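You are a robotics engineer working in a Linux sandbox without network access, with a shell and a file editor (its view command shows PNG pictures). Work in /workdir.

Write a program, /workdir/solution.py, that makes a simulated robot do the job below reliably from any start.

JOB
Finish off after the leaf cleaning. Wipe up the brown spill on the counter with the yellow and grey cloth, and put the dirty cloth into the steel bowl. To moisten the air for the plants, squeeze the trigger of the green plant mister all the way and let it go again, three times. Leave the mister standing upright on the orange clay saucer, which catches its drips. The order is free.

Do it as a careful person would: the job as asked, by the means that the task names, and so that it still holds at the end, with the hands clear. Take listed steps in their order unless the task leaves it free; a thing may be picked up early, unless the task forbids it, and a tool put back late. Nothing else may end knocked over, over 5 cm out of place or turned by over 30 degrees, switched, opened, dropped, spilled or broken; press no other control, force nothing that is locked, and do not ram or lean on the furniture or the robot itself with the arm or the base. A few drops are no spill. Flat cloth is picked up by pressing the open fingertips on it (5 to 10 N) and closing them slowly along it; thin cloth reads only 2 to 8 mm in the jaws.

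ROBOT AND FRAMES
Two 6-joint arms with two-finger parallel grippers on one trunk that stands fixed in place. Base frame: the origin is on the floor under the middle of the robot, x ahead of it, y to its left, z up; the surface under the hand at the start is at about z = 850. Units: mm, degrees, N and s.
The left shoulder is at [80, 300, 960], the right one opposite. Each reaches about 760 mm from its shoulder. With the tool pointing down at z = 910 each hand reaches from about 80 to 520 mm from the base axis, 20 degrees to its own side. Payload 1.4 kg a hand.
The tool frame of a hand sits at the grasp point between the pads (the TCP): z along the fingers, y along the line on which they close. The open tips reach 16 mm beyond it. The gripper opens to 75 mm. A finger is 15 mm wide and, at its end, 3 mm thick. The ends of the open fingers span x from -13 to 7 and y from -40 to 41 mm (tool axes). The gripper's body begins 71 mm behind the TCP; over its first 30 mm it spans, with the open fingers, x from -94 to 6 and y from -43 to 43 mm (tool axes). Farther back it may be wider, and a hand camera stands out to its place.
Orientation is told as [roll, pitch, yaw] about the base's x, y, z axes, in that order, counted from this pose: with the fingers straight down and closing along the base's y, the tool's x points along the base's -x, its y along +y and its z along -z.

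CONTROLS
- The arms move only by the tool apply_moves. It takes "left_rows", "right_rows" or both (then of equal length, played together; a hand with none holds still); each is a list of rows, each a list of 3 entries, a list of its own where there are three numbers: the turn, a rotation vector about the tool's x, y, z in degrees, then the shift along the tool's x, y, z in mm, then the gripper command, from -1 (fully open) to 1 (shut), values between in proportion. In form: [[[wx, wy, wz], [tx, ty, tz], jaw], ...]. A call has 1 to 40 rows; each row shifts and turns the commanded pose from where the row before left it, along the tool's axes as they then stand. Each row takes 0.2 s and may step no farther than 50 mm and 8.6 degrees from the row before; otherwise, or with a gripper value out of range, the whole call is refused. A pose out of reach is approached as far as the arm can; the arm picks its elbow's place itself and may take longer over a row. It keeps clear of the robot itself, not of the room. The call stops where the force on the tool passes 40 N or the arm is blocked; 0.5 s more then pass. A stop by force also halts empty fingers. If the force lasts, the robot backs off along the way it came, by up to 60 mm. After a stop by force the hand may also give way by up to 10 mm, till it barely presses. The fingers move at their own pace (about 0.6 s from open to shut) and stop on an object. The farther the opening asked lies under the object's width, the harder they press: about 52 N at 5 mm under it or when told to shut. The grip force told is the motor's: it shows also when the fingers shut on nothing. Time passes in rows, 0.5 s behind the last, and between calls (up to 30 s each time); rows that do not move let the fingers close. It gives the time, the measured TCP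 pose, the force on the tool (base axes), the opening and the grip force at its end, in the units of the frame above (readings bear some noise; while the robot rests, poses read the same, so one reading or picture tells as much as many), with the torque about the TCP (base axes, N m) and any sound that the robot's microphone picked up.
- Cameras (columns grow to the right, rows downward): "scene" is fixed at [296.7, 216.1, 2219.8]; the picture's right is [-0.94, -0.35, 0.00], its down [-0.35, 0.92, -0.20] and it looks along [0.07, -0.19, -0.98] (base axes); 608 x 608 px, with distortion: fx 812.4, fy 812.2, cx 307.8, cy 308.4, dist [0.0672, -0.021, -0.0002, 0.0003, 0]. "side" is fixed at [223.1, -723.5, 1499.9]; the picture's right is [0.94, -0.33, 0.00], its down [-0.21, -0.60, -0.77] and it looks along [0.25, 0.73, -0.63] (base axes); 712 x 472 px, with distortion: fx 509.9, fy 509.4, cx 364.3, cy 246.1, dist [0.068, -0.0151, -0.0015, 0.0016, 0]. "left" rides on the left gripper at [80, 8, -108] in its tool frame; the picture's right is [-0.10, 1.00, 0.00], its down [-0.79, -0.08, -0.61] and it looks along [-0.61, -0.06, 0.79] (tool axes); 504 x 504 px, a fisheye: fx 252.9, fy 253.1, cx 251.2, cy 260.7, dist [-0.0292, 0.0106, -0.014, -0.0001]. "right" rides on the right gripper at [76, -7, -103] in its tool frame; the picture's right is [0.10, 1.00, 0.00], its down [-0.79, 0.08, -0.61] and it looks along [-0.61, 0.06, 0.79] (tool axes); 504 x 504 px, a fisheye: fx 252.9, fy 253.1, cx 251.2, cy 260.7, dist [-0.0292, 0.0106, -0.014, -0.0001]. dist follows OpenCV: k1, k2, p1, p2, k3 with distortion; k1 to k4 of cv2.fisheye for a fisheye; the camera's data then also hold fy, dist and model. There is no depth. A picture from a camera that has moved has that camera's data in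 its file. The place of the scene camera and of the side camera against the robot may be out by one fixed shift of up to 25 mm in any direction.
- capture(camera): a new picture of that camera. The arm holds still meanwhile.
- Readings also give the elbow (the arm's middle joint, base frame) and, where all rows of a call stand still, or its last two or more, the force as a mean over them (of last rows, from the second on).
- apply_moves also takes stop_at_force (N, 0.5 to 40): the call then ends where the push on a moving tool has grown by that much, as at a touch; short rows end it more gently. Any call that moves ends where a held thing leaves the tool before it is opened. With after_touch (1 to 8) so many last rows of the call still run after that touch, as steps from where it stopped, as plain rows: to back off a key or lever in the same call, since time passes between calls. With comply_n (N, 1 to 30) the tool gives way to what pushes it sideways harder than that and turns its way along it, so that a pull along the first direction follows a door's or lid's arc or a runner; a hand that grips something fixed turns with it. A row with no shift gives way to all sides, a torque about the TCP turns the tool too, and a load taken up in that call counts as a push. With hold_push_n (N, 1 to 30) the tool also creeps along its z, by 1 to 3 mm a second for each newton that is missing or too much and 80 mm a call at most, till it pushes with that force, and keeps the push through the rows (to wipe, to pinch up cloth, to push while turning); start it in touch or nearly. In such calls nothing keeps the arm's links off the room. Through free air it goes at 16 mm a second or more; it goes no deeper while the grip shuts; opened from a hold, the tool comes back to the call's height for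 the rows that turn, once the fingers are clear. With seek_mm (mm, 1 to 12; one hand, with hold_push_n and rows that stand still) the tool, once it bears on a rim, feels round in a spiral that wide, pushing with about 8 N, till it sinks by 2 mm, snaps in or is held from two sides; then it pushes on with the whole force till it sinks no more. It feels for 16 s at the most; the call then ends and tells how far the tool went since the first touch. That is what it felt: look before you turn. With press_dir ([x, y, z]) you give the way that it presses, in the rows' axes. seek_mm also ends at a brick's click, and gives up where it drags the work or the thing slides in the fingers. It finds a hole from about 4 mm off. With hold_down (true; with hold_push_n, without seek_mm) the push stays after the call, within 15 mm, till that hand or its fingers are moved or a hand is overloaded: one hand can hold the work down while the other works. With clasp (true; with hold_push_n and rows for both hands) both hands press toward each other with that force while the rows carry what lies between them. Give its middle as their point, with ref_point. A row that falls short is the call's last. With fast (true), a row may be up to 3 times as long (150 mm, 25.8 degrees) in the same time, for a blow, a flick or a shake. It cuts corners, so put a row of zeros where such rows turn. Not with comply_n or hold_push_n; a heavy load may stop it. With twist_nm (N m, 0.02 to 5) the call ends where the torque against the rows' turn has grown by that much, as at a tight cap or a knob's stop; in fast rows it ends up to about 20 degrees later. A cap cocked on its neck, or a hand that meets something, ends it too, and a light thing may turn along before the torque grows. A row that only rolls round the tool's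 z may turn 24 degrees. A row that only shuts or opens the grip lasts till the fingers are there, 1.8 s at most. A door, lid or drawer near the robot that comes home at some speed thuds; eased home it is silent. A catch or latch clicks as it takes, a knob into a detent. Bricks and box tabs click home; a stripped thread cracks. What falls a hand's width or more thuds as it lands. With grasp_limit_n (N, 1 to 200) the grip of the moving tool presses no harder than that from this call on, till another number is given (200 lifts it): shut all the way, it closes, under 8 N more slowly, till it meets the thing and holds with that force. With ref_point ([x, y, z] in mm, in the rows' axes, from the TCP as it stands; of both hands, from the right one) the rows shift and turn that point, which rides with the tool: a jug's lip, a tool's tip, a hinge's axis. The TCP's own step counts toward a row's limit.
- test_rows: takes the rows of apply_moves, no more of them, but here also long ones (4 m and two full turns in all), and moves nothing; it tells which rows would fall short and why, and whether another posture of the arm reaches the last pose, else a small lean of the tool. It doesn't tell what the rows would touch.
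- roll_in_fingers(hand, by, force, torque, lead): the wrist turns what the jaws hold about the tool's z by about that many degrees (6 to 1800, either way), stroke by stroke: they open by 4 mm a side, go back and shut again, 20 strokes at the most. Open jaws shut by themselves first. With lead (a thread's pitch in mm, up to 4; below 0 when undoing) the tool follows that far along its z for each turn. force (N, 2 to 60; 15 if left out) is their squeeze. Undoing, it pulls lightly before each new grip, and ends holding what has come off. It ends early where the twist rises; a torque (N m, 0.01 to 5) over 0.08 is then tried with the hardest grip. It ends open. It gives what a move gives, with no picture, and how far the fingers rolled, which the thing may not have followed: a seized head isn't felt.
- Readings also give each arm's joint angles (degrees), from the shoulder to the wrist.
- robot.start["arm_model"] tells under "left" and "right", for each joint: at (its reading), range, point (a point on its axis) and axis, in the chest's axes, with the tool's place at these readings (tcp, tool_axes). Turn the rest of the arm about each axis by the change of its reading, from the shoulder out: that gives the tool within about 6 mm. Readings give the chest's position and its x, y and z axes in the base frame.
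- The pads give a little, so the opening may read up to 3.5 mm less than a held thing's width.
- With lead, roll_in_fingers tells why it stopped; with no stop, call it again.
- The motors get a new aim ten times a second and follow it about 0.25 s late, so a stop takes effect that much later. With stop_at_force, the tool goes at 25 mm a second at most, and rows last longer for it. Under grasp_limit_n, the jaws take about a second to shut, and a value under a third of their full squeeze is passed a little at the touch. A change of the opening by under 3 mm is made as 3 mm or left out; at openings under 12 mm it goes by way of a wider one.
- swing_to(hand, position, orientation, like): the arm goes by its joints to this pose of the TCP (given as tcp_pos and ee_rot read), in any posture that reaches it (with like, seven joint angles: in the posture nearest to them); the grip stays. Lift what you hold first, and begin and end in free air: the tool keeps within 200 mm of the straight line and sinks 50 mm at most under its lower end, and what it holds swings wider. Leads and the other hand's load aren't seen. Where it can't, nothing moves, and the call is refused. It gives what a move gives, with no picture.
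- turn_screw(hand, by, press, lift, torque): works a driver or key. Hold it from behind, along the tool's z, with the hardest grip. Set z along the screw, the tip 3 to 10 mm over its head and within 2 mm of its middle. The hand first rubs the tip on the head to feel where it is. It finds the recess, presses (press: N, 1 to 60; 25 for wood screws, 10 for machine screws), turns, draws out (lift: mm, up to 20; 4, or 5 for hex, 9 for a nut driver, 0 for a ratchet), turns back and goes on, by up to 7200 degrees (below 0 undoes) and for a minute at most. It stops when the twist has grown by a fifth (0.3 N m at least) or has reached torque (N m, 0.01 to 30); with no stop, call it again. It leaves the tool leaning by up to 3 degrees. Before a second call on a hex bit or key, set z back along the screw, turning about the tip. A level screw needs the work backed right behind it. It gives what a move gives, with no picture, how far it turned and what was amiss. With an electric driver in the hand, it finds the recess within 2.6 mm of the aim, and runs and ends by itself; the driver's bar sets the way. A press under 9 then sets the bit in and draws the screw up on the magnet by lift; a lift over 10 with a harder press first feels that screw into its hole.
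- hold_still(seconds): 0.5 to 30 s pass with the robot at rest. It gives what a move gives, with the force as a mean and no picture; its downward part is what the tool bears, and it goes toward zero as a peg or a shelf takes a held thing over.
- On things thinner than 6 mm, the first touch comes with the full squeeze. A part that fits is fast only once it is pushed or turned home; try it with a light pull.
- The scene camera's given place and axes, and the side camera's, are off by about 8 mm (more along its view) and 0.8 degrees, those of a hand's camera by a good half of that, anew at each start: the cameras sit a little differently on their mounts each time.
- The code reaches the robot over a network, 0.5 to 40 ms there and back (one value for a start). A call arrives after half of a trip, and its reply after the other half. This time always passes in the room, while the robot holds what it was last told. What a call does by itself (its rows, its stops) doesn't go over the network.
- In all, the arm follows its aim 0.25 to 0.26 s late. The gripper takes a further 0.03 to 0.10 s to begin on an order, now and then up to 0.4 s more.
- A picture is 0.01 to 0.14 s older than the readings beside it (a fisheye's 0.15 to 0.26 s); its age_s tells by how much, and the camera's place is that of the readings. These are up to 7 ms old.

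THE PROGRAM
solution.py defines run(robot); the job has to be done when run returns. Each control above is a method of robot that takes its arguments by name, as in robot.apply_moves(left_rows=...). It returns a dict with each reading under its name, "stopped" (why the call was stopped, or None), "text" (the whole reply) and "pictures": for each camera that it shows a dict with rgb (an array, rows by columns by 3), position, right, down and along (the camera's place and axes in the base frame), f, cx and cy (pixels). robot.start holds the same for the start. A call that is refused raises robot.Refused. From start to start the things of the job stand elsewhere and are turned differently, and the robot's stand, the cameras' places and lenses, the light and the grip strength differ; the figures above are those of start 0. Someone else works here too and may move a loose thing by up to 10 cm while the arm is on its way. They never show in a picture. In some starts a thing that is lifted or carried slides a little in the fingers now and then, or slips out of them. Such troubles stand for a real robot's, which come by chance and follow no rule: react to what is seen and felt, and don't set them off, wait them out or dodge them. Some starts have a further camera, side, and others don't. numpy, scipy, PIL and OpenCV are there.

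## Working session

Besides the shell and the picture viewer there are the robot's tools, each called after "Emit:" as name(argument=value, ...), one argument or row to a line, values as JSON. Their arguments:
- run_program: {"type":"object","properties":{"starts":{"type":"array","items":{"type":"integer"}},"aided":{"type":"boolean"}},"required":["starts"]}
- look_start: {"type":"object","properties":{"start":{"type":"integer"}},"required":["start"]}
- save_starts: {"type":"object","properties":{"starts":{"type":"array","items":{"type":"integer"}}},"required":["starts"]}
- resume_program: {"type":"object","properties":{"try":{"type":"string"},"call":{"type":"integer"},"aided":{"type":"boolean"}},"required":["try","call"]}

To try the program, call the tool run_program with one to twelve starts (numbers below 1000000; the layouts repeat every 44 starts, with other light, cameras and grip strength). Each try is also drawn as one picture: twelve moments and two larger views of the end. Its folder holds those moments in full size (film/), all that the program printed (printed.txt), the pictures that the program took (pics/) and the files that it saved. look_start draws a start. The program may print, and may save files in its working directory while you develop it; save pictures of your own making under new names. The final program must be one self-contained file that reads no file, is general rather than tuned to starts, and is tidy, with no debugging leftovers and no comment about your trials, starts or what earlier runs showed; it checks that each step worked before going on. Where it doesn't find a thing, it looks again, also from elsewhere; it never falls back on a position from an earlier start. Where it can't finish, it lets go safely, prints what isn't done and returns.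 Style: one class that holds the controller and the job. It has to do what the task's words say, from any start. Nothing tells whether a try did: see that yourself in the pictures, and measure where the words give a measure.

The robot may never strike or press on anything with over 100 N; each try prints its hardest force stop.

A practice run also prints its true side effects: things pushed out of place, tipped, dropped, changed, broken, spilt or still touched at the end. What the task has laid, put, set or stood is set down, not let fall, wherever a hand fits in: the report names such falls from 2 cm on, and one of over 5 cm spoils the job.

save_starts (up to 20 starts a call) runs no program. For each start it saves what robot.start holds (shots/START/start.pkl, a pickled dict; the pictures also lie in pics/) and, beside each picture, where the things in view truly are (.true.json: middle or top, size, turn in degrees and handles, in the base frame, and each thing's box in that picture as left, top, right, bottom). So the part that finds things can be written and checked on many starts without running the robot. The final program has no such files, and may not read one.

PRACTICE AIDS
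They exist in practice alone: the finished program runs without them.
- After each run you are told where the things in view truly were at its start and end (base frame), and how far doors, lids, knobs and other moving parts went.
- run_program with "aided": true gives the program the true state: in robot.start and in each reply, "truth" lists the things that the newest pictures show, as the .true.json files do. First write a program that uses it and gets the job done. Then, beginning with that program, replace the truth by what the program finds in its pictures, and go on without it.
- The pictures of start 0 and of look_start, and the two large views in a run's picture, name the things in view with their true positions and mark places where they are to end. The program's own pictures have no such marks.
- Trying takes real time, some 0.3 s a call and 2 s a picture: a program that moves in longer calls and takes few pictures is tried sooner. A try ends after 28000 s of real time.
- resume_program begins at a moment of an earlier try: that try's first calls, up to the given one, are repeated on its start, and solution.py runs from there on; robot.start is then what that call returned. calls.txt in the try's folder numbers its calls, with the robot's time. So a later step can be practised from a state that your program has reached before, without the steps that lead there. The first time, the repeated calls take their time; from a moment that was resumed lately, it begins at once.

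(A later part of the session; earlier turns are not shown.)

Emit:
run_program(
  starts=[129,125,121,113,123,130,124,261],
  aided=true,
)

```text
start 129: the program ran to its end; ended at 207 s after 160 calls; force stops 0; side effects: none; picture: runs/031_start129/film.png
truly, at the start (base frame, mm): microfibre cloth middle [507.0, 190.0, 856.0], its own corners [[632.0, 112.0, 853.0], [648.0, 179.0, 858.0], [396.0, 129.0, 859.0], [373.0, 117.0, 854.0]], 57% lying open; steel mixing bowl middle [526.0, -189.0, 912.0], turned -92.0 degrees; trigger of the mister middle [710.0, 79.0, 1030.0], turned to -0.0 degrees (shut 0.0, open 20.0); plant mister middle [710.0, 40.0, 931.0], turned -90.0 degrees; plant saucer middle [827.0, -181.0, 864.0], turned 72.0 degrees; mid-height leaf at the front of the middle plant middle [593.0, 451.0, 1011.0], turned to 0.0 degrees (shut 0.0, open 55.0); wilted leaf middle [658.0, 420.0, 975.0], turned -90.0 degrees; largest low leaf at the front of the middle plant middle [610.0, 486.0, 988.0], turned to 0.0 degrees (shut 0.0, open 55.0); low leaf at the front right of the left plant middle [430.0, 609.0, 952.0], turned to 0.5 degrees (shut 0.0, open 55.0); mid-height leaf at the front right of the middle p middle [674.0, 410.0, 1004.0], turned to 0.3 degrees (shut 0.0, open 55.0); stalk of the mid-height leaf at the front of the m middle [645.0, 479.0, 1003.0], turned to 0.1 degrees (shut 0.0, open -45.0); second largest low leaf at the front of the middle middle [628.0, 513.0, 982.0], turned to -0.0 degrees (shut 0.0, open 55.0); stalk of the largest low leaf at the front of the  middle [652.0, 488.0, 979.0], turned to 0.0 degrees (shut 0.0, open -45.0); long leaf of the back plant middle [680.0, 280.0, 1054.0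], turned to 0.4 degrees (shut 0.0, open 55.0); smallest low leaf at the front of the middle plant middle [671.0, 470.0, 984.0], turned to 0.0 degrees (shut 0.0, open 55.0); dark leaf of the left plant middle [551.0, 563.0, 1040.0], turned to 0.8 degrees (shut 0.0, open 55.0)
truly, at the end (base frame, mm): microfibre cloth middle [561.0, -201.0, 890.0], its own corners [[515.0, -254.0, 857.0], [556.0, -252.0, 864.0], [499.0, -147.0, 868.0], [517.0, -183.0, 857.0]], 18% lying open; steel mixing bowl middle [532.0, -203.0, 912.0], turned -113.0 degrees; trigger of the mister middle [800.0, -148.0, 1038.0], turned to -0.0 degrees (shut 0.0, open 20.0); plant mister middle [813.0, -185.0, 939.0], turned -71.0 degrees; plant saucer middle [827.0, -181.0, 864.0], turned 72.0 degrees; low leaf at the front right of the left plant middle [430.0, 609.0, 952.0], turned to 0.5 degrees (shut 0.0, open 55.0); mid-height leaf at the front of the middle plant middle [593.0, 451.0, 1011.0], turned to 0.0 degrees (shut 0.0, open 55.0); dark leaf of the left plant middle [551.0, 563.0, 1040.0], turned to 0.8 degrees (shut 0.0, open 55.0); mid-height leaf at the front right of the left pla middle [489.0, 631.0, 1027.0], turned to 0.0 degrees (shut 0.0, open 55.0); largest low leaf at the front of the middle plant middle [610.0, 486.0, 988.0], turned to 0.0 degrees (shut 0.0, open 55.0); smaller high leaf at the front of the left plant middle [436.0, 683.0, 1077.0], turned to 0.1 degrees (shut 0.0, open 55.0); high leaf at the front of the middle plant middle [619.0, 521.0, 1029.0], turned to 0.1 degrees (shut 0.0, open 55.0); wilted leaf middle [658.0, 420.0, 975.0], turned -90.0 degrees; stalk of the mid-height leaf at the front of the m middle [645.0, 479.0, 1003.0], turned to 0.1 degrees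 (shut 0.0, open -45.0); second largest low leaf at the front of the middle middle [628.0, 513.0, 982.0], turned to -0.0 degrees (shut 0.0, open 55.0); mid-height leaf at the front right of the middle p middle [674.0, 410.0, 1004.0], turned to 0.3 degrees (shut 0.0, open 55.0)
truly, parts that move: trigger of the mister turns from 0 (shut) to 20 (open) degrees: -0 at the start, -0 to 20 on the way, -0 at the end; mid-height leaf at the front of the middle plant turns from 0 (shut) to 55 (open) degrees: 0 at the start, 0 to 0 on the way, 0 at the end; largest low leaf at the front of the middle plant turns from 0 (shut) to 55 (open) degrees: 0 at the start, 0 to 0 on the way, 0 at the end; low leaf at the front right of the left plant turns from 0 (shut) to 55 (open) degrees: 0.5 at the start, 0.5 to 0.5 on the way, 0.5 at the end; mid-height leaf at the front right of the middle p turns from 0 (shut) to 55 (open) degrees: 0.3 at the start, 0.3 to 0.3 on the way, 0.3 at the end; stalk of the mid-height leaf at the front of the m turns from 0 (shut) to -45 (open) degrees: 0.1 at the start, 0.1 to 0.1 on the way, 0.1 at the end; second largest low leaf at the front of the middle turns from 0 (shut) to 55 (open) degrees: -0 at the start, -0 to -0 on the way, -0 at the end; stalk of the largest low leaf at the front of the  turns from 0 (shut) to -45 (open) degrees: 0 at the start, 0 to 0 on the way, 0 at the end
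calls 160 t 206.7 cpu 23 clicks 3 stops [] reach [] heard []

start 125: the program ran to its end; ended at 202 s after 159 calls; force stops 0; side effects: none; picture: runs/031_start125/film.png
truly, at the start (base frame, mm): microfibre cloth middle [457.0, 140.0, 856.0], its own corners [[582.0, 62.0, 853.0], [598.0, 129.0, 858.0], [346.0, 79.0, 859.0], [323.0, 67.0, 854.0]], 57% lying open; steel mixing bowl middle [513.0, -261.0, 912.0], turned -14.0 degrees; trigger of the mister middle [660.0, 29.0, 1030.0], turned to -0.0 degrees (shut 0.0, open 20.0); plant mister middle [660.0, -10.0, 931.0], turned -90.0 degrees; plant saucer middle [778.0, -254.0, 864.0], turned 84.0 degrees; mid-height leaf at the front of the middle plant middle [543.0, 401.0, 1011.0], turned to 0.0 degrees (shut 0.0, open 55.0); wilted leaf middle [608.0, 370.0, 975.0], turned -90.0 degrees; largest low leaf at the front of the middle plant middle [560.0, 436.0, 988.0], turned to 0.0 degrees (shut 0.0, open 55.0); second largest low leaf at the front of the middle middle [578.0, 463.0, 982.0], turned to -0.0 degrees (shut 0.0, open 55.0); mid-height leaf at the front right of the middle p middle [624.0, 360.0, 1004.0], turned to 0.3 degrees (shut 0.0, open 55.0); stalk of the mid-height leaf at the front of the m middle [595.0, 429.0, 1003.0], turned to 0.1 degrees (shut 0.0, open -45.0); stalk of the largest low leaf at the front of the  middle [602.0, 438.0, 979.0], turned to 0.0 degrees (shut 0.0, open -45.0); low leaf at the front right of the left plant middle [380.0, 559.0, 952.0], turned to 0.5 degrees (shut 0.0, open 55.0); smallest low leaf at the front of the middle plant middle [621.0, 420.0, 984.0], turned to 0.0 degrees (shut 0.0, open 55.0); stalk of the mid-height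 leaf at the front right of middle [635.0, 401.0, 989.0], turned to 0.0 degrees (shut 0.0, open -45.0); stalk of the smallest low leaf at the front of the middle [631.0, 428.0, 973.0], turned to -0.0 degrees (shut 0.0, open 45.0)
truly, at the end (base frame, mm): microfibre cloth middle [491.0, -266.0, 884.0], its own corners [[470.0, -307.0, 866.0], [469.0, -281.0, 859.0], [444.0, -209.0, 903.0], [467.0, -200.0, 881.0]], 18% lying open; steel mixing bowl middle [513.0, -261.0, 912.0], turned -14.0 degrees; trigger of the mister middle [746.0, -228.0, 1038.0], turned to -0.0 degrees (shut 0.0, open 20.0); plant mister middle [771.0, -258.0, 939.0], turned -49.0 degrees; plant saucer middle [778.0, -254.0, 864.0], turned 84.0 degrees; low leaf at the front right of the left plant middle [380.0, 559.0, 952.0], turned to 0.5 degrees (shut 0.0, open 55.0); dark leaf of the left plant middle [501.0, 513.0, 1040.0], turned to 0.8 degrees (shut 0.0, open 55.0); mid-height leaf at the front of the middle plant middle [543.0, 401.0, 1011.0], turned to 0.0 degrees (shut 0.0, open 55.0); mid-height leaf at the front right of the left pla middle [439.0, 581.0, 1027.0], turned to 0.0 degrees (shut 0.0, open 55.0); high leaf at the front of the middle plant middle [569.0, 471.0, 1029.0], turned to 0.1 degrees (shut 0.0, open 55.0); wilted leaf middle [608.0, 370.0, 975.0], turned -90.0 degrees; stalk of the mid-height leaf at the front of the m middle [595.0, 429.0, 1003.0], turned to 0.1 degrees (shut 0.0, open -45.0); larger high leaf at the front of the left plant middle [472.0, 638.0, 1076.0], turned to 0.3 degrees (shut 0.0, open 55.0); stalk of the largest low leaf at the front of the  middle [602.0, 438.0, 979.0], turned to 0.0 degrees (shut 0.0, open -45.0); stalk of the high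 leaf at the front of the middle  middle [609.0, 454.0, 1004.0], turned to 0.0 degrees (shut 0.0, open -45.0); mid-height leaf at the front right of the middle p middle [624.0, 360.0, 1004.0], turned to 0.3 degrees (shut 0.0, open 55.0)
truly, parts that move: trigger of the mister turns from 0 (shut) to 20 (open) degrees: -0 at the start, -0 to 20 on the way, -0 at the end; mid-height leaf at the front of the middle plant turns from 0 (shut) to 55 (open) degrees: 0 at the start, 0 to 0 on the way, 0 at the end; largest low leaf at the front of the middle plant turns from 0 (shut) to 55 (open) degrees: 0 at the start, 0 to 0 on the way, 0 at the end; second largest low leaf at the front of the middle turns from 0 (shut) to 55 (open) degrees: -0 at the start, -0 to -0 on the way, -0 at the end; mid-height leaf at the front right of the middle p turns from 0 (shut) to 55 (open) degrees: 0.3 at the start, 0.3 to 0.3 on the way, 0.3 at the end; stalk of the mid-height leaf at the front of the m turns from 0 (shut) to -45 (open) degrees: 0.1 at the start, 0.1 to 0.1 on the way, 0.1 at the end; stalk of the largest low leaf at the front of the  turns from 0 (shut) to -45 (open) degrees: 0 at the start, 0 to 0 on the way, 0 at the end; low leaf at the front right of the left plant turns from 0 (shut) to 55 (open) degrees: 0.5 at the start, 0.5 to 0.5 on the way, 0.5 at the end
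calls 159 t 201.2 cpu 18 clicks 3 stops [] reach [] heard []

start 121: the program ran to its end; ended at 216 s after 154 calls; force stops 0; side effects: none; picture: runs/031_start121/film.png
truly, at the start (base frame, mm): microfibre cloth middle [457.0, 190.0, 856.0], its own corners [[582.0, 112.0, 853.0], [598.0, 179.0, 858.0], [346.0, 129.0, 859.0], [323.0, 117.0, 854.0]], 57% lying open; steel mixing bowl middle [538.0, -197.0, 912.0], turned 95.0 degrees; trigger of the mister middle [660.0, 79.0, 1030.0], turned to -0.0 degrees (shut 0.0, open 20.0); plant mister middle [660.0, 40.0, 931.0], turned -90.0 degrees; plant saucer middle [817.0, -205.0, 864.0], turned 114.0 degrees; mid-height leaf at the front of the middle plant middle [543.0, 451.0, 1011.0], turned to 0.0 degrees (shut 0.0, open 55.0); wilted leaf middle [608.0, 420.0, 975.0], turned -90.0 degrees; largest low leaf at the front of the middle plant middle [560.0, 486.0, 988.0], turned to 0.0 degrees (shut 0.0, open 55.0); mid-height leaf at the front right of the middle p middle [624.0, 410.0, 1004.0], turned to 0.3 degrees (shut 0.0, open 55.0); long leaf of the back plant middle [630.0, 280.0, 1054.0], turned to 0.4 degrees (shut 0.0, open 55.0); stalk of the mid-height leaf at the front of the m middle [595.0, 479.0, 1003.0], turned to 0.1 degrees (shut 0.0, open -45.0); stalk of the largest low leaf at the front of the  middle [602.0, 488.0, 979.0], turned to 0.0 degrees (shut 0.0, open -45.0); second largest low leaf at the front of the middle middle [578.0, 513.0, 982.0], turned to -0.0 degrees (shut 0.0, open 55.0); smallest low leaf at the front of the middle plant middle [621.0, 470.0, 984.0], turned to 0.0 degrees (shut 0.0, open 55.0); stalk of the mid-height leaf at the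 front right of middle [635.0, 451.0, 989.0], turned to 0.0 degrees (shut 0.0, open -45.0); stalk of the smallest low leaf at the front of the middle [631.0, 478.0, 973.0], turned to -0.0 degrees (shut 0.0, open 45.0)
truly, at the end (base frame, mm): microfibre cloth middle [551.0, -187.0, 882.0], its own corners [[532.0, -251.0, 859.0], [522.0, -212.0, 864.0], [490.0, -178.0, 862.0], [492.0, -208.0, 858.0]], 20% lying open; steel mixing bowl middle [538.0, -197.0, 912.0], turned 95.0 degrees; trigger of the mister middle [792.0, -171.0, 1038.0], turned to -0.0 degrees (shut 0.0, open 20.0); plant mister middle [808.0, -206.0, 939.0], turned -65.0 degrees; plant saucer middle [817.0, -205.0, 864.0], turned 115.0 degrees; mid-height leaf at the front of the middle plant middle [543.0, 451.0, 1011.0], turned to 0.0 degrees (shut 0.0, open 55.0); dark leaf of the left plant middle [501.0, 563.0, 1040.0], turned to 0.8 degrees (shut 0.0, open 55.0); low leaf at the front right of the left plant middle [380.0, 609.0, 952.0], turned to 0.5 degrees (shut 0.0, open 55.0); largest low leaf at the front of the middle plant middle [560.0, 486.0, 988.0], turned to 0.0 degrees (shut 0.0, open 55.0); mid-height leaf at the front right of the left pla middle [439.0, 631.0, 1027.0], turned to 0.0 degrees (shut 0.0, open 55.0); high leaf at the front of the middle plant middle [569.0, 521.0, 1029.0], turned to 0.1 degrees (shut 0.0, open 55.0); wilted leaf middle [608.0, 420.0, 975.0], turned -90.0 degrees; stalk of the mid-height leaf at the front of the m middle [595.0, 479.0, 1003.0], turned to 0.1 degrees (shut 0.0, open -45.0); second largest low leaf at the front of the middle middle [578.0, 513.0, 982.0], turned to -0.0 degrees (shut 0.0, open 55.0); smaller high leaf at the front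 of the left plant middle [386.0, 683.0, 1077.0], turned to 0.1 degrees (shut 0.0, open 55.0); mid-height leaf at the front right of the middle p middle [624.0, 410.0, 1004.0], turned to 0.3 degrees (shut 0.0, open 55.0)
truly, parts that move: trigger of the mister turns from 0 (shut) to 20 (open) degrees: -0 at the start, -0 to 20 on the way, -0 at the end; mid-height leaf at the front of the middle plant turns from 0 (shut) to 55 (open) degrees: 0 at the start, 0 to 0 on the way, 0 at the end; largest low leaf at the front of the middle plant turns from 0 (shut) to 55 (open) degrees: 0 at the start, 0 to 0 on the way, 0 at the end; mid-height leaf at the front right of the middle p turns from 0 (shut) to 55 (open) degrees: 0.3 at the start, 0.3 to 0.3 on the way, 0.3 at the end; long leaf of the back plant turns from 0 (shut) to 55 (open) degrees: 0.4 at the start, 0.4 to 0.4 on the way, 0.4 at the end; stalk of the mid-height leaf at the front of the m turns from 0 (shut) to -45 (open) degrees: 0.1 at the start, 0.1 to 0.1 on the way, 0.1 at the end; stalk of the largest low leaf at the front of the  turns from 0 (shut) to -45 (open) degrees: 0 at the start, 0 to 0 on the way, 0 at the end; second largest low leaf at the front of the middle turns from 0 (shut) to 55 (open) degrees: -0 at the start, -0 to -0 on the way, -0 at the end
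calls 154 t 215.8 cpu 15 clicks 3 stops [] reach [] heard []

start 113: the program ran to its end; ended at 314 s after 221 calls; force stops 0; side effects: saucer tipped; saucer was pushed out of place; picture: runs/031_start113/film.png
truly, at the start (base frame, mm): microfibre cloth middle [457.0, 190.0, 856.0], its own corners [[582.0, 112.0, 853.0], [598.0, 179.0, 858.0], [346.0, 129.0, 859.0], [323.0, 117.0, 854.0]], 57% lying open; steel mixing bowl middle [450.0, -220.0, 912.0], turned -90.0 degrees; trigger of the mister middle [660.0, 79.0, 1030.0], turned to -0.0 degrees (shut 0.0, open 20.0); plant mister middle [660.0, 40.0, 931.0], turned -90.0 degrees; plant saucer middle [708.0, -228.0, 864.0], turned 178.0 degrees; mid-height leaf at the front of the middle plant middle [543.0, 451.0, 1011.0], turned to 0.0 degrees (shut 0.0, open 55.0); wilted leaf middle [608.0, 420.0, 975.0], turned -90.0 degrees; largest low leaf at the front of the middle plant middle [560.0, 486.0, 988.0], turned to 0.0 degrees (shut 0.0, open 55.0); long leaf of the back plant middle [630.0, 280.0, 1054.0], turned to 0.4 degrees (shut 0.0, open 55.0); low leaf at the front right of the left plant middle [380.0, 609.0, 952.0], turned to 0.5 degrees (shut 0.0, open 55.0); dark leaf of the left plant middle [501.0, 563.0, 1040.0], turned to 0.8 degrees (shut 0.0, open 55.0); mid-height leaf at the front right of the middle p middle [624.0, 410.0, 1004.0], turned to 0.3 degrees (shut 0.0, open 55.0); stalk of the mid-height leaf at the front of the m middle [595.0, 479.0, 1003.0], turned to 0.1 degrees (shut 0.0, open -45.0); high leaf at the front of the middle plant middle [569.0, 521.0, 1029.0], turned to 0.1 degrees (shut 0.0, open 55.0); second largest low leaf at the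 front of the middle middle [578.0, 513.0, 982.0], turned to -0.0 degrees (shut 0.0, open 55.0); stalk of the largest low leaf at the front of the  middle [602.0, 488.0, 979.0], turned to 0.0 degrees (shut 0.0, open -45.0)
truly, at the end (base frame, mm): microfibre cloth middle [419.0, -234.0, 890.0], its own corners [[443.0, -260.0, 857.0], [425.0, -244.0, 862.0], [384.0, -185.0, 878.0], [362.0, -237.0, 894.0]], 17% lying open; steel mixing bowl middle [450.0, -220.0, 912.0], turned -90.0 degrees; trigger of the mister middle [657.0, -243.0, 1030.0], turned to -0.0 degrees (shut 0.0, open 20.0); plant mister middle [683.0, -272.0, 931.0], turned -49.0 degrees; plant saucer middle [687.0, -353.0, 829.0], turned -172.0 degrees; mid-height leaf at the front of the middle plant middle [543.0, 451.0, 1011.0], turned to 0.0 degrees (shut 0.0, open 55.0); low leaf at the front right of the left plant middle [380.0, 609.0, 952.0], turned to 0.5 degrees (shut 0.0, open 55.0); wilted leaf middle [608.0, 420.0, 975.0], turned -90.0 degrees; mid-height leaf at the front right of the middle p middle [624.0, 410.0, 1004.0], turned to 0.3 degrees (shut 0.0, open 55.0); long leaf of the back plant middle [630.0, 280.0, 1054.0], turned to 0.4 degrees (shut 0.0, open 55.0); high leaf at the front right of the middle plant middle [635.0, 455.0, 1031.0], turned to 0.0 degrees (shut 0.0, open 55.0); smallest low leaf at the front of the middle plant middle [621.0, 470.0, 984.0], turned to 0.0 degrees (shut 0.0, open 55.0); stalk of the mid-height leaf at the front right of middle [635.0, 451.0, 989.0], turned to 0.0 degrees (shut 0.0, open -45.0); stalk of the high leaf at the front right of the m middle [641.0, 462.0, 1000.0], turned to -0.0 degrees (shut 0.0, open 45.0); larger mid-height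 leaf at the front left of the ba middle [672.0, 370.0, 1028.0], turned to 0.1 degrees (shut 0.0, open 55.0); larger high leaf at the front left of the back pla middle [707.0, 383.0, 1074.0], turned to 0.0 degrees (shut 0.0, open 55.0)
truly, parts that move: trigger of the mister turns from 0 (shut) to 20 (open) degrees: -0 at the start, -0 to 20 on the way, -0 at the end; mid-height leaf at the front of the middle plant turns from 0 (shut) to 55 (open) degrees: 0 at the start, 0 to 0 on the way, 0 at the end; largest low leaf at the front of the middle plant turns from 0 (shut) to 55 (open) degrees: 0 at the start, 0 to 0 on the way, 0 at the end; long leaf of the back plant turns from 0 (shut) to 55 (open) degrees: 0.4 at the start, 0.4 to 0.4 on the way, 0.4 at the end; low leaf at the front right of the left plant turns from 0 (shut) to 55 (open) degrees: 0.5 at the start, 0.5 to 0.5 on the way, 0.5 at the end; dark leaf of the left plant turns from 0 (shut) to 55 (open) degrees: 0.8 at the start, 0.8 to 0.8 on the way, 0.8 at the end; mid-height leaf at the front right of the middle p turns from 0 (shut) to 55 (open) degrees: 0.3 at the start, 0.3 to 0.3 on the way, 0.3 at the end; stalk of the mid-height leaf at the front of the m turns from 0 (shut) to -45 (open) degrees: 0.1 at the start, 0.1 to 0.1 on the way, 0.1 at the end
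Not done: mister on the saucer (could not find the saucer)
calls 221 t 314.1 cpu 40 clicks 3 stops [(76, 'stopped in row 3 (right hand):'), (77, 'stopped in row 3 (right hand):'), (81, 'stopped in row 7 (right hand):'), (82, 'stopped in row 3 (right hand):')] reach [] heard []

start 123: the program ran to its end; ended at 245 s after 195 calls; force stops 0; side effects: none; picture: runs/031_start123/film.png
truly, at the start (base frame, mm): microfibre cloth middle [507.0, 240.0, 856.0], its own corners [[632.0, 162.0, 853.0], [648.0, 229.0, 858.0], [396.0, 179.0, 859.0], [373.0, 167.0, 854.0]], 57% lying open; steel mixing bowl middle [511.0, -161.0, 912.0], turned -179.0 degrees; trigger of the mister middle [710.0, 129.0, 1030.0], turned to -0.0 degrees (shut 0.0, open 20.0); plant mister middle [710.0, 90.0, 931.0], turned -90.0 degrees; plant saucer middle [783.0, -198.0, 864.0], turned 22.0 degrees; mid-height leaf at the front of the middle plant middle [593.0, 501.0, 1011.0], turned to 0.0 degrees (shut 0.0, open 55.0); wilted leaf middle [658.0, 470.0, 975.0], turned -90.0 degrees; long leaf of the back plant middle [680.0, 330.0, 1054.0], turned to 0.4 degrees (shut 0.0, open 55.0); largest low leaf at the front of the middle plant middle [610.0, 536.0, 988.0], turned to 0.0 degrees (shut 0.0, open 55.0); mid-height leaf at the front right of the middle p middle [674.0, 460.0, 1004.0], turned to 0.3 degrees (shut 0.0, open 55.0); stalk of the mid-height leaf at the front of the m middle [645.0, 529.0, 1003.0], turned to 0.1 degrees (shut 0.0, open -45.0); stalk of the largest low leaf at the front of the  middle [652.0, 538.0, 979.0], turned to 0.0 degrees (shut 0.0, open -45.0); second largest low leaf at the front of the middle middle [628.0, 563.0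, 982.0], turned to -0.0 degrees (shut 0.0, open 55.0); smallest low leaf at the front of the middle plant middle [671.0, 520.0, 984.0], turned to 0.0 degrees (shut 0.0, open 55.0); stalk of the mid-height leaf at the front right of middle [685.0, 501.0, 989.0], turned to 0.0 degrees (shut 0.0, open -45.0); low leaf at the front right of the left plant middle [430.0, 659.0, 952.0], turned to 0.5 degrees (shut 0.0, open 55.0)
truly, at the end (base frame, mm): microfibre cloth middle [494.0, -158.0, 888.0], its own corners [[488.0, -179.0, 857.0], [528.0, -179.0, 859.0], [442.0, -207.0, 894.0], [480.0, -193.0, 857.0]], 17% lying open; steel mixing bowl middle [511.0, -161.0, 912.0], turned -179.0 degrees; trigger of the mister middle [767.0, -159.0, 1038.0], turned to -0.0 degrees (shut 0.0, open 20.0); plant mister middle [779.0, -196.0, 939.0], turned -71.0 degrees; plant saucer middle [783.0, -198.0, 864.0], turned 22.0 degrees; mid-height leaf at the front of the middle plant middle [593.0, 501.0, 1011.0], turned to 0.0 degrees (shut 0.0, open 55.0); low leaf at the front right of the left plant middle [430.0, 659.0, 952.0], turned to 0.5 degrees (shut 0.0, open 55.0); dark leaf of the left plant middle [551.0, 613.0, 1040.0], turned to 0.8 degrees (shut 0.0, open 55.0); wilted leaf middle [658.0, 470.0, 975.0], turned -90.0 degrees; long leaf of the back plant middle [680.0, 330.0, 1054.0], turned to 0.4 degrees (shut 0.0, open 55.0); mid-height leaf at the front right of the left pla middle [489.0, 681.0, 1027.0], turned to 0.0 degrees (shut 0.0, open 55.0); high leaf at the front of the middle plant middle [619.0, 571.0, 1029.0], turned to 0.1 degrees (shut 0.0, open 55.0); stalk of the mid-height leaf at the front of the m middle [645.0, 529.0, 1003.0], turned to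 0.1 degrees (shut 0.0, open -45.0); mid-height leaf at the front right of the middle p middle [674.0, 460.0, 1004.0], turned to 0.3 degrees (shut 0.0, open 55.0); smaller high leaf at the front of the left plant middle [436.0, 733.0, 1077.0], turned to 0.1 degrees (shut 0.0, open 55.0); high leaf at the front right of the middle plant middle [685.0, 505.0, 1031.0], turned to 0.0 degrees (shut 0.0, open 55.0)
truly, parts that move: trigger of the mister turns from 0 (shut) to 20 (open) degrees: -0 at the start, -0 to 20 on the way, -0 at the end; mid-height leaf at the front of the middle plant turns from 0 (shut) to 55 (open) degrees: 0 at the start, 0 to 0 on the way, 0 at the end; long leaf of the back plant turns from 0 (shut) to 55 (open) degrees: 0.4 at the start, 0.4 to 0.4 on the way, 0.4 at the end; largest low leaf at the front of the middle plant turns from 0 (shut) to 55 (open) degrees: 0 at the start, 0 to 0 on the way, 0 at the end; mid-height leaf at the front right of the middle p turns from 0 (shut) to 55 (open) degrees: 0.3 at the start, 0.3 to 0.3 on the way, 0.3 at the end; stalk of the mid-height leaf at the front of the m turns from 0 (shut) to -45 (open) degrees: 0.1 at the start, 0.1 to 0.1 on the way, 0.1 at the end; stalk of the largest low leaf at the front of the  turns from 0 (shut) to -45 (open) degrees: 0 at the start, 0 to 0 on the way, 0 at the end; second largest low leaf at the front of the middle turns from 0 (shut) to 55 (open) degrees: -0 at the start, -0 to -0 on the way, -0 at the end
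calls 195 t 245.1 cpu 26 clicks 3 stops [] reach [] heard []

start 130: the program ran to its end; ended at 254 s after 211 calls; force stops 0; side effects: none; picture: runs/031_start130/film.png
truly, at the start (base frame, mm): microfibre cloth middle [507.0, 240.0, 856.0], its own corners [[632.0, 162.0, 853.0], [648.0, 229.0, 858.0], [396.0, 179.0, 859.0], [373.0, 167.0, 854.0]], 57% lying open; steel mixing bowl middle [509.0, -160.0, 912.0], turned 166.0 degrees; trigger of the mister middle [710.0, 129.0, 1030.0], turned to -0.0 degrees (shut 0.0, open 20.0); plant mister middle [710.0, 90.0, 931.0], turned -90.0 degrees; plant saucer middle [794.0, -164.0, 864.0], turned 42.0 degrees; mid-height leaf at the front of the middle plant middle [593.0, 501.0, 1011.0], turned to 0.0 degrees (shut 0.0, open 55.0); wilted leaf middle [658.0, 470.0, 975.0], turned -90.0 degrees; long leaf of the back plant middle [680.0, 330.0, 1054.0], turned to 0.4 degrees (shut 0.0, open 55.0); largest low leaf at the front of the middle plant middle [610.0, 536.0, 988.0], turned to 0.0 degrees (shut 0.0, open 55.0); mid-height leaf at the front right of the middle p middle [674.0, 460.0, 1004.0], turned to 0.3 degrees (shut 0.0, open 55.0); stalk of the mid-height leaf at the front of the m middle [645.0, 529.0, 1003.0], turned to 0.1 degrees (shut 0.0, open -45.0); stalk of the largest low leaf at the front of the  middle [652.0, 538.0, 979.0], turned to 0.0 degrees (shut 0.0, open -45.0); second largest low leaf at the front of the middle middle [628.0, 563.0, 982.0], turned to -0.0 degrees (shut 0.0, open 55.0); smallest low leaf at the front of the middle plant middle [671.0, 520.0, 984.0], turned to 0.0 degrees (shut 0.0, open 55.0); stalk of the mid-height leaf at the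 front right of middle [685.0, 501.0, 989.0], turned to 0.0 degrees (shut 0.0, open -45.0); low leaf at the front right of the left plant middle [430.0, 659.0, 952.0], turned to 0.5 degrees (shut 0.0, open 55.0)
truly, at the end (base frame, mm): microfibre cloth middle [500.0, -146.0, 885.0], its own corners [[470.0, -180.0, 857.0], [504.0, -197.0, 859.0], [430.0, -100.0, 907.0], [434.0, -135.0, 883.0]], 19% lying open; steel mixing bowl middle [509.0, -160.0, 912.0], turned 166.0 degrees; trigger of the mister middle [770.0, -135.0, 1038.0], turned to -0.0 degrees (shut 0.0, open 20.0); plant mister middle [787.0, -170.0, 939.0], turned -63.0 degrees; plant saucer middle [794.0, -164.0, 864.0], turned 42.0 degrees; mid-height leaf at the front of the middle plant middle [593.0, 501.0, 1011.0], turned to 0.0 degrees (shut 0.0, open 55.0); low leaf at the front right of the left plant middle [430.0, 659.0, 952.0], turned to 0.5 degrees (shut 0.0, open 55.0); dark leaf of the left plant middle [551.0, 613.0, 1040.0], turned to 0.8 degrees (shut 0.0, open 55.0); wilted leaf middle [658.0, 470.0, 975.0], turned -90.0 degrees; mid-height leaf at the front right of the left pla middle [489.0, 681.0, 1027.0], turned to 0.0 degrees (shut 0.0, open 55.0); long leaf of the back plant middle [680.0, 330.0, 1054.0], turned to 0.4 degrees (shut 0.0, open 55.0); high leaf at the front of the middle plant middle [619.0, 571.0, 1029.0], turned to 0.1 degrees (shut 0.0, open 55.0); stalk of the mid-height leaf at the front of the m middle [645.0, 529.0, 1003.0], turned to 0.1 degrees (shut 0.0, open -45.0); mid-height leaf at the front right of the middle p middle [674.0, 460.0, 1004.0], turned to 0.3 degrees (shut 0.0, open 55.0); smaller high leaf at the front of the left plant middle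 [436.0, 733.0, 1077.0], turned to 0.1 degrees (shut 0.0, open 55.0); second largest low leaf at the front of the middle middle [628.0, 563.0, 982.0], turned to -0.0 degrees (shut 0.0, open 55.0)
truly, parts that move: trigger of the mister turns from 0 (shut) to 20 (open) degrees: -0 at the start, -0 to 20 on the way, -0 at the end; mid-height leaf at the front of the middle plant turns from 0 (shut) to 55 (open) degrees: 0 at the start, 0 to 0 on the way, 0 at the end; long leaf of the back plant turns from 0 (shut) to 55 (open) degrees: 0.4 at the start, 0.4 to 0.4 on the way, 0.4 at the end; largest low leaf at the front of the middle plant turns from 0 (shut) to 55 (open) degrees: 0 at the start, 0 to 0 on the way, 0 at the end; mid-height leaf at the front right of the middle p turns from 0 (shut) to 55 (open) degrees: 0.3 at the start, 0.3 to 0.3 on the way, 0.3 at the end; stalk of the mid-height leaf at the front of the m turns from 0 (shut) to -45 (open) degrees: 0.1 at the start, 0.1 to 0.1 on the way, 0.1 at the end; stalk of the largest low leaf at the front of the  turns from 0 (shut) to -45 (open) degrees: 0 at the start, 0 to 0 on the way, 0 at the end; second largest low leaf at the front of the middle turns from 0 (shut) to 55 (open) degrees: -0 at the start, -0 to -0 on the way, -0 at the end
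calls 211 t 253.7 cpu 28 clicks 3 stops [] reach [] heard []

start 124: the program ran to its end; ended at 211 s after 158 calls; force stops 0; side effects: none; picture: runs/031_start124/film.png
truly, at the start (base frame, mm): microfibre cloth middle [457.0, 240.0, 856.0], its own corners [[582.0, 162.0, 853.0], [598.0, 229.0, 858.0], [346.0, 179.0, 859.0], [323.0, 167.0, 854.0]], 57% lying open; steel mixing bowl middle [509.0, -156.0, 912.0], turned 5.0 degrees; trigger of the mister middle [660.0, 129.0, 1030.0], turned to -0.0 degrees (shut 0.0, open 20.0); plant mister middle [660.0, 90.0, 931.0], turned -90.0 degrees; plant saucer middle [793.0, -109.0, 864.0], turned -9.0 degrees; wilted leaf middle [608.0, 470.0, 975.0], turned -90.0 degrees; mid-height leaf at the front of the middle plant middle [543.0, 501.0, 1011.0], turned to 0.0 degrees (shut 0.0, open 55.0); long leaf of the back plant middle [630.0, 330.0, 1054.0], turned to 0.4 degrees (shut 0.0, open 55.0); mid-height leaf at the front right of the middle p middle [624.0, 460.0, 1004.0], turned to 0.3 degrees (shut 0.0, open 55.0); largest low leaf at the front of the middle plant middle [560.0, 536.0, 988.0], turned to 0.0 degrees (shut 0.0, open 55.0); stalk of the mid-height leaf at the front of the m middle [595.0, 529.0, 1003.0], turned to 0.1 degrees (shut 0.0, open -45.0); stalk of the mid-height leaf at the front right of middle [635.0, 501.0, 989.0], turned to 0.0 degrees (shut 0.0, open -45.0); stalk of the largest low leaf at the front of the  middle [602.0, 538.0, 979.0], turned to 0.0 degrees (shut 0.0, open -45.0); low leaf at the front right of the back plant middle [720.0, 258.0, 923.0], turned to 0.0 degrees (shut 0.0, open 55.0); smallest low leaf at the front of the middle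 plant middle [621.0, 520.0, 984.0], turned to 0.0 degrees (shut 0.0, open 55.0); larger mid-height leaf at the front left of the ba middle [672.0, 420.0, 1028.0], turned to 0.1 degrees (shut 0.0, open 55.0)
truly, at the end (base frame, mm): microfibre cloth middle [503.0, -147.0, 883.0], its own corners [[494.0, -180.0, 857.0], [479.0, -164.0, 859.0], [422.0, -133.0, 909.0], [451.0, -155.0, 863.0]], 19% lying open; steel mixing bowl middle [509.0, -156.0, 912.0], turned 5.0 degrees; trigger of the mister middle [753.0, -86.0, 1038.0], turned to -0.0 degrees (shut 0.0, open 20.0); plant mister middle [781.0, -114.0, 939.0], turned -45.0 degrees; plant saucer middle [793.0, -109.0, 864.0], turned -9.0 degrees; mid-height leaf at the front of the middle plant middle [543.0, 501.0, 1011.0], turned to 0.0 degrees (shut 0.0, open 55.0); dark leaf of the left plant middle [501.0, 613.0, 1040.0], turned to 0.8 degrees (shut 0.0, open 55.0); largest low leaf at the front of the middle plant middle [560.0, 536.0, 988.0], turned to 0.0 degrees (shut 0.0, open 55.0); wilted leaf middle [608.0, 470.0, 975.0], turned -90.0 degrees; long leaf of the back plant middle [630.0, 330.0, 1054.0], turned to 0.4 degrees (shut 0.0, open 55.0); low leaf at the front right of the left plant middle [380.0, 659.0, 952.0], turned to 0.5 degrees (shut 0.0, open 55.0); high leaf at the front of the middle plant middle [569.0, 571.0, 1029.0], turned to 0.1 degrees (shut 0.0, open 55.0); mid-height leaf at the front right of the middle p middle [624.0, 460.0, 1004.0], turned to 0.3 degrees (shut 0.0, open 55.0); stalk of the mid-height leaf at the front of the m middle [595.0, 529.0, 1003.0], turned to 0.1 degrees (shut 0.0, open -45.0); mid-height leaf at the front right of the left pla middle [439.0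, 681.0, 1027.0], turned to 0.0 degrees (shut 0.0, open 55.0); second largest low leaf at the front of the middle middle [578.0, 563.0, 982.0], turned to -0.0 degrees (shut 0.0, open 55.0)
truly, parts that move: trigger of the mister turns from 0 (shut) to 20 (open) degrees: -0 at the start, -0 to 20 on the way, -0 at the end; mid-height leaf at the front of the middle plant turns from 0 (shut) to 55 (open) degrees: 0 at the start, 0 to 0 on the way, 0 at the end; long leaf of the back plant turns from 0 (shut) to 55 (open) degrees: 0.4 at the start, 0.4 to 0.4 on the way, 0.4 at the end; mid-height leaf at the front right of the middle p turns from 0 (shut) to 55 (open) degrees: 0.3 at the start, 0.3 to 0.3 on the way, 0.3 at the end; largest low leaf at the front of the middle plant turns from 0 (shut) to 55 (open) degrees: 0 at the start, 0 to 0 on the way, 0 at the end; stalk of the mid-height leaf at the front of the m turns from 0 (shut) to -45 (open) degrees: 0.1 at the start, 0.1 to 0.1 on the way, 0.1 at the end; stalk of the mid-height leaf at the front right of turns from 0 (shut) to -45 (open) degrees: 0 at the start, 0 to 0 on the way, 0 at the end; stalk of the largest low leaf at the front of the  turns from 0 (shut) to -45 (open) degrees: 0 at the start, 0 to 0 on the way, 0 at the end
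calls 158 t 210.6 cpu 16 clicks 3 stops [] reach [] heard []

start 261: the program ran to its end; ended at 217 s after 164 calls; force stops 0; side effects: none; picture: runs/031_start261/film.png
truly, at the start (base frame, mm): microfibre cloth middle [507.0, 190.0, 856.0], its own corners [[632.0, 112.0, 853.0], [648.0, 179.0, 858.0], [396.0, 129.0, 859.0], [373.0, 117.0, 854.0]], 57% lying open; steel mixing bowl middle [526.0, -189.0, 912.0], turned -92.0 degrees; trigger of the mister middle [710.0, 79.0, 1030.0], turned to -0.0 degrees (shut 0.0, open 20.0); plant mister middle [710.0, 40.0, 931.0], turned -90.0 degrees; plant saucer middle [827.0, -181.0, 864.0], turned 72.0 degrees; mid-height leaf at the front of the middle plant middle [593.0, 451.0, 1011.0], turned to 0.0 degrees (shut 0.0, open 55.0); wilted leaf middle [658.0, 420.0, 975.0], turned -90.0 degrees; largest low leaf at the front of the middle plant middle [610.0, 486.0, 988.0], turned to 0.0 degrees (shut 0.0, open 55.0); low leaf at the front right of the left plant middle [430.0, 609.0, 952.0], turned to 0.5 degrees (shut 0.0, open 55.0); mid-height leaf at the front right of the middle p middle [674.0, 410.0, 1004.0], turned to 0.3 degrees (shut 0.0, open 55.0); stalk of the mid-height leaf at the front of the m middle [645.0, 479.0, 1003.0], turned to 0.1 degrees (shut 0.0, open -45.0); second largest low leaf at the front of the middle middle [628.0, 513.0, 982.0], turned to -0.0 degrees (shut 0.0, open 55.0); long leaf of the back plant middle [680.0, 280.0, 1054.0], turned to 0.4 degrees (shut 0.0, open 55.0); stalk of the largest low leaf at the front of the  middle [652.0, 488.0, 979.0], turned to 0.0 degrees (shut 0.0, open -45.0); smallest low leaf at the front of the middle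 plant middle [671.0, 470.0, 984.0], turned to 0.0 degrees (shut 0.0, open 55.0); stalk of the mid-height leaf at the front right of middle [685.0, 451.0, 989.0], turned to 0.0 degrees (shut 0.0, open -45.0)
truly, at the end (base frame, mm): microfibre cloth middle [554.0, -182.0, 890.0], its own corners [[558.0, -166.0, 857.0], [555.0, -238.0, 863.0], [481.0, -182.0, 864.0], [490.0, -145.0, 859.0]], 17% lying open; steel mixing bowl middle [523.0, -189.0, 912.0], turned -93.0 degrees; trigger of the mister middle [805.0, -145.0, 1038.0], turned to -0.0 degrees (shut 0.0, open 20.0); plant mister middle [813.0, -183.0, 939.0], turned -78.0 degrees; plant saucer middle [827.0, -181.0, 864.0], turned 72.0 degrees; low leaf at the front right of the left plant middle [430.0, 609.0, 952.0], turned to 0.5 degrees (shut 0.0, open 55.0); mid-height leaf at the front of the middle plant middle [593.0, 451.0, 1011.0], turned to 0.0 degrees (shut 0.0, open 55.0); dark leaf of the left plant middle [551.0, 563.0, 1040.0], turned to 0.8 degrees (shut 0.0, open 55.0); mid-height leaf at the front right of the left pla middle [489.0, 631.0, 1027.0], turned to 0.0 degrees (shut 0.0, open 55.0); largest low leaf at the front of the middle plant middle [610.0, 486.0, 988.0], turned to 0.0 degrees (shut 0.0, open 55.0); smaller high leaf at the front of the left plant middle [436.0, 683.0, 1077.0], turned to 0.1 degrees (shut 0.0, open 55.0); high leaf at the front of the middle plant middle [619.0, 521.0, 1029.0], turned to 0.1 degrees (shut 0.0, open 55.0); wilted leaf middle [658.0, 420.0, 975.0], turned -90.0 degrees; stalk of the mid-height leaf at the front of the m middle [645.0, 479.0, 1003.0], turned to 0.1 degrees (shut 0.0, open -45.0); second largest low leaf at the front of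 the middle middle [628.0, 513.0, 982.0], turned to -0.0 degrees (shut 0.0, open 55.0); mid-height leaf at the front right of the middle p middle [674.0, 410.0, 1004.0], turned to 0.3 degrees (shut 0.0, open 55.0)
truly, parts that move: trigger of the mister turns from 0 (shut) to 20 (open) degrees: -0 at the start, -0 to 20 on the way, -0 at the end; mid-height leaf at the front of the middle plant turns from 0 (shut) to 55 (open) degrees: 0 at the start, 0 to 0 on the way, 0 at the end; largest low leaf at the front of the middle plant turns from 0 (shut) to 55 (open) degrees: 0 at the start, 0 to 0 on the way, 0 at the end; low leaf at the front right of the left plant turns from 0 (shut) to 55 (open) degrees: 0.5 at the start, 0.5 to 0.5 on the way, 0.5 at the end; mid-height leaf at the front right of the middle p turns from 0 (shut) to 55 (open) degrees: 0.3 at the start, 0.3 to 0.3 on the way, 0.3 at the end; stalk of the mid-height leaf at the front of the m turns from 0 (shut) to -45 (open) degrees: 0.1 at the start, 0.1 to 0.1 on the way, 0.1 at the end; second largest low leaf at the front of the middle turns from 0 (shut) to 55 (open) degrees: -0 at the start, -0 to -0 on the way, -0 at the end; long leaf of the back plant turns from 0 (shut) to 55 (open) degrees: 0.4 at the start, 0.4 to 0.4 on the way, 0.4 at the end
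calls 164 t 216.0 cpu 24 clicks 3 stops [] reach [] heard []
```

```bash
cd /workdir && python dev/sm.py 031 | cut -c1-200; awk '/lift_mister/{f=1} f' runs/031_start113/notes.txt | cut -c1-230 | head -70
```

```text
031_start113 calls 221 approaches 2 lifts 1 pinches 2
   #76 lift_mister stopped in row 3 (right hand): the arm was blocked; the commanded pose is now the measured one
   #77 lift_mister stopped in row 3 (right hand): the arm was blocked; the commanded pose is now the measured one
   #81 carry_way stopped in row 7 (right hand): the arm was blocked; the commanded pose is now the measured one
   #82 carry_way stopped in row 3 (right hand): the arm was blocked; the commanded pose is now the measured one
   #86 carry_way stopped in row 6 (right hand): the arm was blocked; the commanded pose is now the measured one
   #87 carry_way stopped in row 3 (right hand): the arm was blocked; the commanded pose is now the measured one
   #91 carry_way stopped in row 5 (right hand): the arm was blocked; the commanded pose is now the measured one
   #91 carry_way saucer [ 708. -228.  864.  178.] -> [ 707. -247.  864.  176.] 0
   #92 carry_way stopped in row 3 (right hand): the arm was blocked; the commanded pose is now the measured one
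   #96 let_go_mister saucer [ 707. -247.  864.  176.] -> [ 705. -261.  864.  175.] 0
   #98 let_go_mister saucer [ 705. -261.  864.  175.] -> [ 696. -348.  847. -176.] 36
   #99 let_go_mister saucer [ 696. -348.  847. -176.] -> [ 696. -354.  831. -177.] 51
   #100 let_go_mister saucer [ 696. -354.  831. -177.] -> [ 695. -352.  829. -176.] 54
   #115 let_go_mister saucer [ 695. -352.  829. -176.] -> [ 687. -353.  829. -172.] 54
031_start121 calls 154 approaches 2 lifts 1 pinches 2
031_start123 calls 195 approaches 3 lifts 2 pinches 2
031_start124 calls 158 approaches 2 lifts 1 pinches 2
031_start125 calls 159 approaches 2 lifts 1 pinches 2
031_start129 calls 160 approaches 2 lifts 1 pinches 2
   #84 let_go_mister g bowl [ 526. -189.  912.  -92.] -> [ 532. -199.  913. -104.] 1
   #86 let_go_mister g bowl [ 532. -199.  913. -104.] -> [ 537. -203.  913. -111.] 0
   #104 let_go_mister g bowl [ 537. -203.  913. -111.] -> [ 532. -203.  912. -113.] 0
031_start130 calls 211 approaches 3 lifts 2 pinches 2
031_start261 calls 164 approaches 2 lifts 1 pinches 2
   #109 let_go_mister g bowl [ 526. -189.  912.  -92.] -> [ 523. -189.  912.  -93.] 0
#77 lift_mister right -> True
#79 fit 16 r 1.00 foot [651.6  55.6 862.6] rot [-3.7  4.7  1.2] edge [ -0.    0.1 166. ] op 28.3 true [654.0, 45.0, 942.0] yaw -89.0 tilt 6 trig -0.0
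   head 0.93 [-0.8 -1.6  0. ]
   stances [(27, array([46., -3.,  0.])), (27, array([56., -3.,  0.])), (21, array([-44.,  -3.,   0.]))]
#80 carry_way right -> ((46.2 -3 0) ([ 709.3  -32.7 1050.4]/[-2.9 90.3  2.5] [ 732.1  -82.4 1050.4]/[-4.1 90.3  3.7] [ 757.1 -156.3 1050.4]/[-5.8 90.2  5.4] [ 718.  -221.7 1042.4]/[-36.4  84.9  35.8]))
   #81 stopped in row 7 (right hand): the arm was blocked; the commanded pose is now the measured one ['stopped in row 7 (right hand): the arm was blocked; the commanded pose is now the measured one']
   #82 stopped in row 3 (right hand): the arm was blocked; the commanded pose is now the measured one ['stopped in row 3 (right hand): the arm was blocked; the commanded pose is now the measured one']
#84 fit 17 r 0.98 foot [691.1 -41.6 856.5] rot [-3.8  6.5  3.6] edge [ -0.1   0.4 165.7] op 28.3 true [695.0, -50.0, 934.0] yaw -87.0 tilt 8 trig -0.0
   head 0.85 [ 1.5 -0.7  0. ]
   stances [(27, array([46., -3.,  0.])), (27, array([56., -3.,  0.])), (21, array([-44.,  -3.,   0.]))]
#85 carry_way right -> ((46.3 -3 0) ([ 747.8 -123.7 1050.1]/[-4.5 90.3  4.2] [ 748.6 -126.1 1050.1]/[-6.4 90.2  6. ] [ 757.  -154.4 1050.1]/[-8.6 90.1  8.2] [ 717.8 -221.9 1042.1]/[-36.5  84.9  35.9]))
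   #86 stopped in row 6 (right hand): the arm was blocked; the commanded pose is now the measured one ['stopped in row 6 (right hand): the arm was blocked; the commanded pose is now the measured one']
   #87 stopped in row 3 (right hand): the arm was blocked; the commanded pose is now the measured one ['stopped in row 3 (right hand): the arm was blocked; the commanded pose is now the measured one']
#89 fit 18 r 0.98 foot [ 725.6 -111.6  856.6] rot [-2.3  5.8  3.9] edge [ -0.2  -0.1 165.3] op 28.3 true [727.0, -119.0, 934.0] yaw -85.0 tilt 7 trig -0.0
   head 0.76 [ 1.5 -0.7  0. ]
   stances [(27, array([46., -3.,  0.])), (27, array([56., -3.,  0.])), (20, array([-44.,  -3.,   0.]))]
#90 carry_way right -> ((46.3 -3 0) ([ 753.8 -163.7 1049.7]/[-6.4 90.7  6.1] [ 754.4 -165.4 1049.7]/[-9.3 90.5  8.9] [ 754.4 -168.2 1049.7]/[-11.7  90.3  11.3] [ 718.1 -221.7 1041.7]/[-36.7  85.4  35.9]))
   #91 stopped in row 5 (right hand): the arm was blocked; the commanded pose is now the measured one ['stopped in row 5 (right hand): the arm was blocked; the commanded pose is now the measured one']
   #92 stopped in row 3 (right hand): the arm was blocked; the commanded pose is now the measured one ['stopped in row 3 (right hand): the arm was blocked; the commanded pose is now the measured one']
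#94 fit 19 r 0.98 foot [ 733.4 -131.3  856.6] rot [ 1.1  6.1 15.5] edge [ -0.1  -0.2 165.3] op 28.3 true [735.0, -142.0, 934.0] yaw -74.0 tilt 6 trig -0.0
   head 0.61 [-0.7  2.2  0. ]
   stances [(27, array([34., -3.,  0.])), (27, array([54., -3.,  0.])), (20, array([-46.,  -3.,   0.]))]
#95 carry_way right -> ((34.4 -3 0) ([ 754.5 -168.1 1049.7]/[-14.7  90.2  14.3] [ 754.6 -172.2 1049.7]/[-17.4  89.8  16.9] [ 752.3 -191.8 1049.7]/[-19.8  89.5  19.3] [ 717.5 -241.9 1041.7]/[-27.3  88.   26.6]))
   shifts [ 2. 14.  0.]
   shifts [2. 0. 0.]
#101 fit 20 r 0.98 foot [ 721.1 -243.5  867.5] rot [ 1.4 -0.6 35. ] edge [ -0.2   1.5 165. ] op 28.3 true [715.0, -259.0, 946.0] yaw -57.0 tilt 2 trig -0.0
   head 0.44 [-0.3 -6.9  0. ]
   over [34. -3.  0.] 27 [  6.    9.2 -27.6] 11 lag 82
#105 fit 21 r 0.98 foot [ 705.1 -262.8  867. ] rot [-0.2  4.6 34.7] edge [ -0.1   0.8 165.1] op 28.3 true [703.0, -270.0, 946.0] yaw -56.0 tilt 4 trig -0.0
   head 0.43 [-1.5 -2.8  0. ]
   over [34. -3.  0.] 27 [  1.3  -2.3 -28.3] 3 lag 90
   too high by [ -2.4  -1.1 -10.5]
#113 fit 22 r 0.86 foot [ 711.2 -260.3  846.1] rot [ 1.3 -0.3 36.3] edge [  3.5  -1.5 150.8] op 46.5 true [702.0, -273.0, 931.0] yaw -54.0 tilt 0 trig -0.0
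   head 0.47 [ 1.4 -0.7  0. ]
   way out 38 1 90 [48. 44. 40. 37. 34. 35. 36. 36. 35. 34. 34. 33. 36.]
#115 let_go_mister right -> None
#142 attempt -> could not find the saucer
#143 plan_wipe left -> (30.0 35 -90 [437.5 142.5 870. ])
   shifts [1. 0. 0.]
   shifts [0. 0. 1.]
   cloth by hand [ 6.2 11.1  0. ] 4433 26.31677553458782 35 -82.79242965581977
   pressed [-3.   2.6 -1.3] [461.4 226.6 864.8] -7.0 25.191528903485132
   pinched 8.0 [-1.2  1.3 -0.9]
#154 pinch_cloth left -> [461.4 226.6 864.8]/[ 99.6 113.  -31.4]
#156 plan_wipe left -> (30.0 35 -90 [437.5 142.5 870. ])
#158 plan_wipe left -> (30.0 35 -90 [437.5 142.5 870. ])
#160 plan_wipe left -> (30.0 35 -90 [437.5 142.5 870. ])
#163 spill_left -> (6.2 0.0)
#163 hand_over_place left -> [461.4  90.  850. ]
#169 attempt -> None
#170 cloth_in_bowl -> False
   shifts [1. 0. 0.]
   shifts [3. 0. 0.]
   shifts [2. 0. 0.]
   cloth by hand [-4.9 22.1  0. ] 3663 21.1119933100615 30 78.06064460189083
   pressed [-17.2  -6.9  -3. ] [456.7 126.8 858.7] -7.0 33.389545795121585
   pinched 15.4 [-13.3  -5.6  -3.4]
#183 pinch_cloth right -> [456.7 126.8 858.7]/[-97.4 120.1  26.1]
#186 bowl_way right -> (39.3 ([ 450.  -215.7 1160. ]/[-11.  109.6   7.7] [ 450.  -215.7 1050. ]/[-13.8 137.4   5.3] [ 450.  -215.7  980. ]/[-16.5 164.2   2.2] [ 450.  -215.7  895. ]/[  18.  -179.1   -0. ]))
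#188 bowl_way right -> (39.3 ([ 453.9 -215.9 1160. ]/[-10.9 109.6   7.6] [ 453.9 -215.9 1050. ]/[-13.7 137.4   5.2] [ 453.9 -215.9  980. ]/[-16.3 164.3   2.1] [ 453.9 -215.9  895. ]/[  17.8 -179.1   -0. ]))
#195 cloth_in_bowl -> True
#195 attempt -> None
#195 attempt -> None
#221 attempt -> could not find the saucer
```

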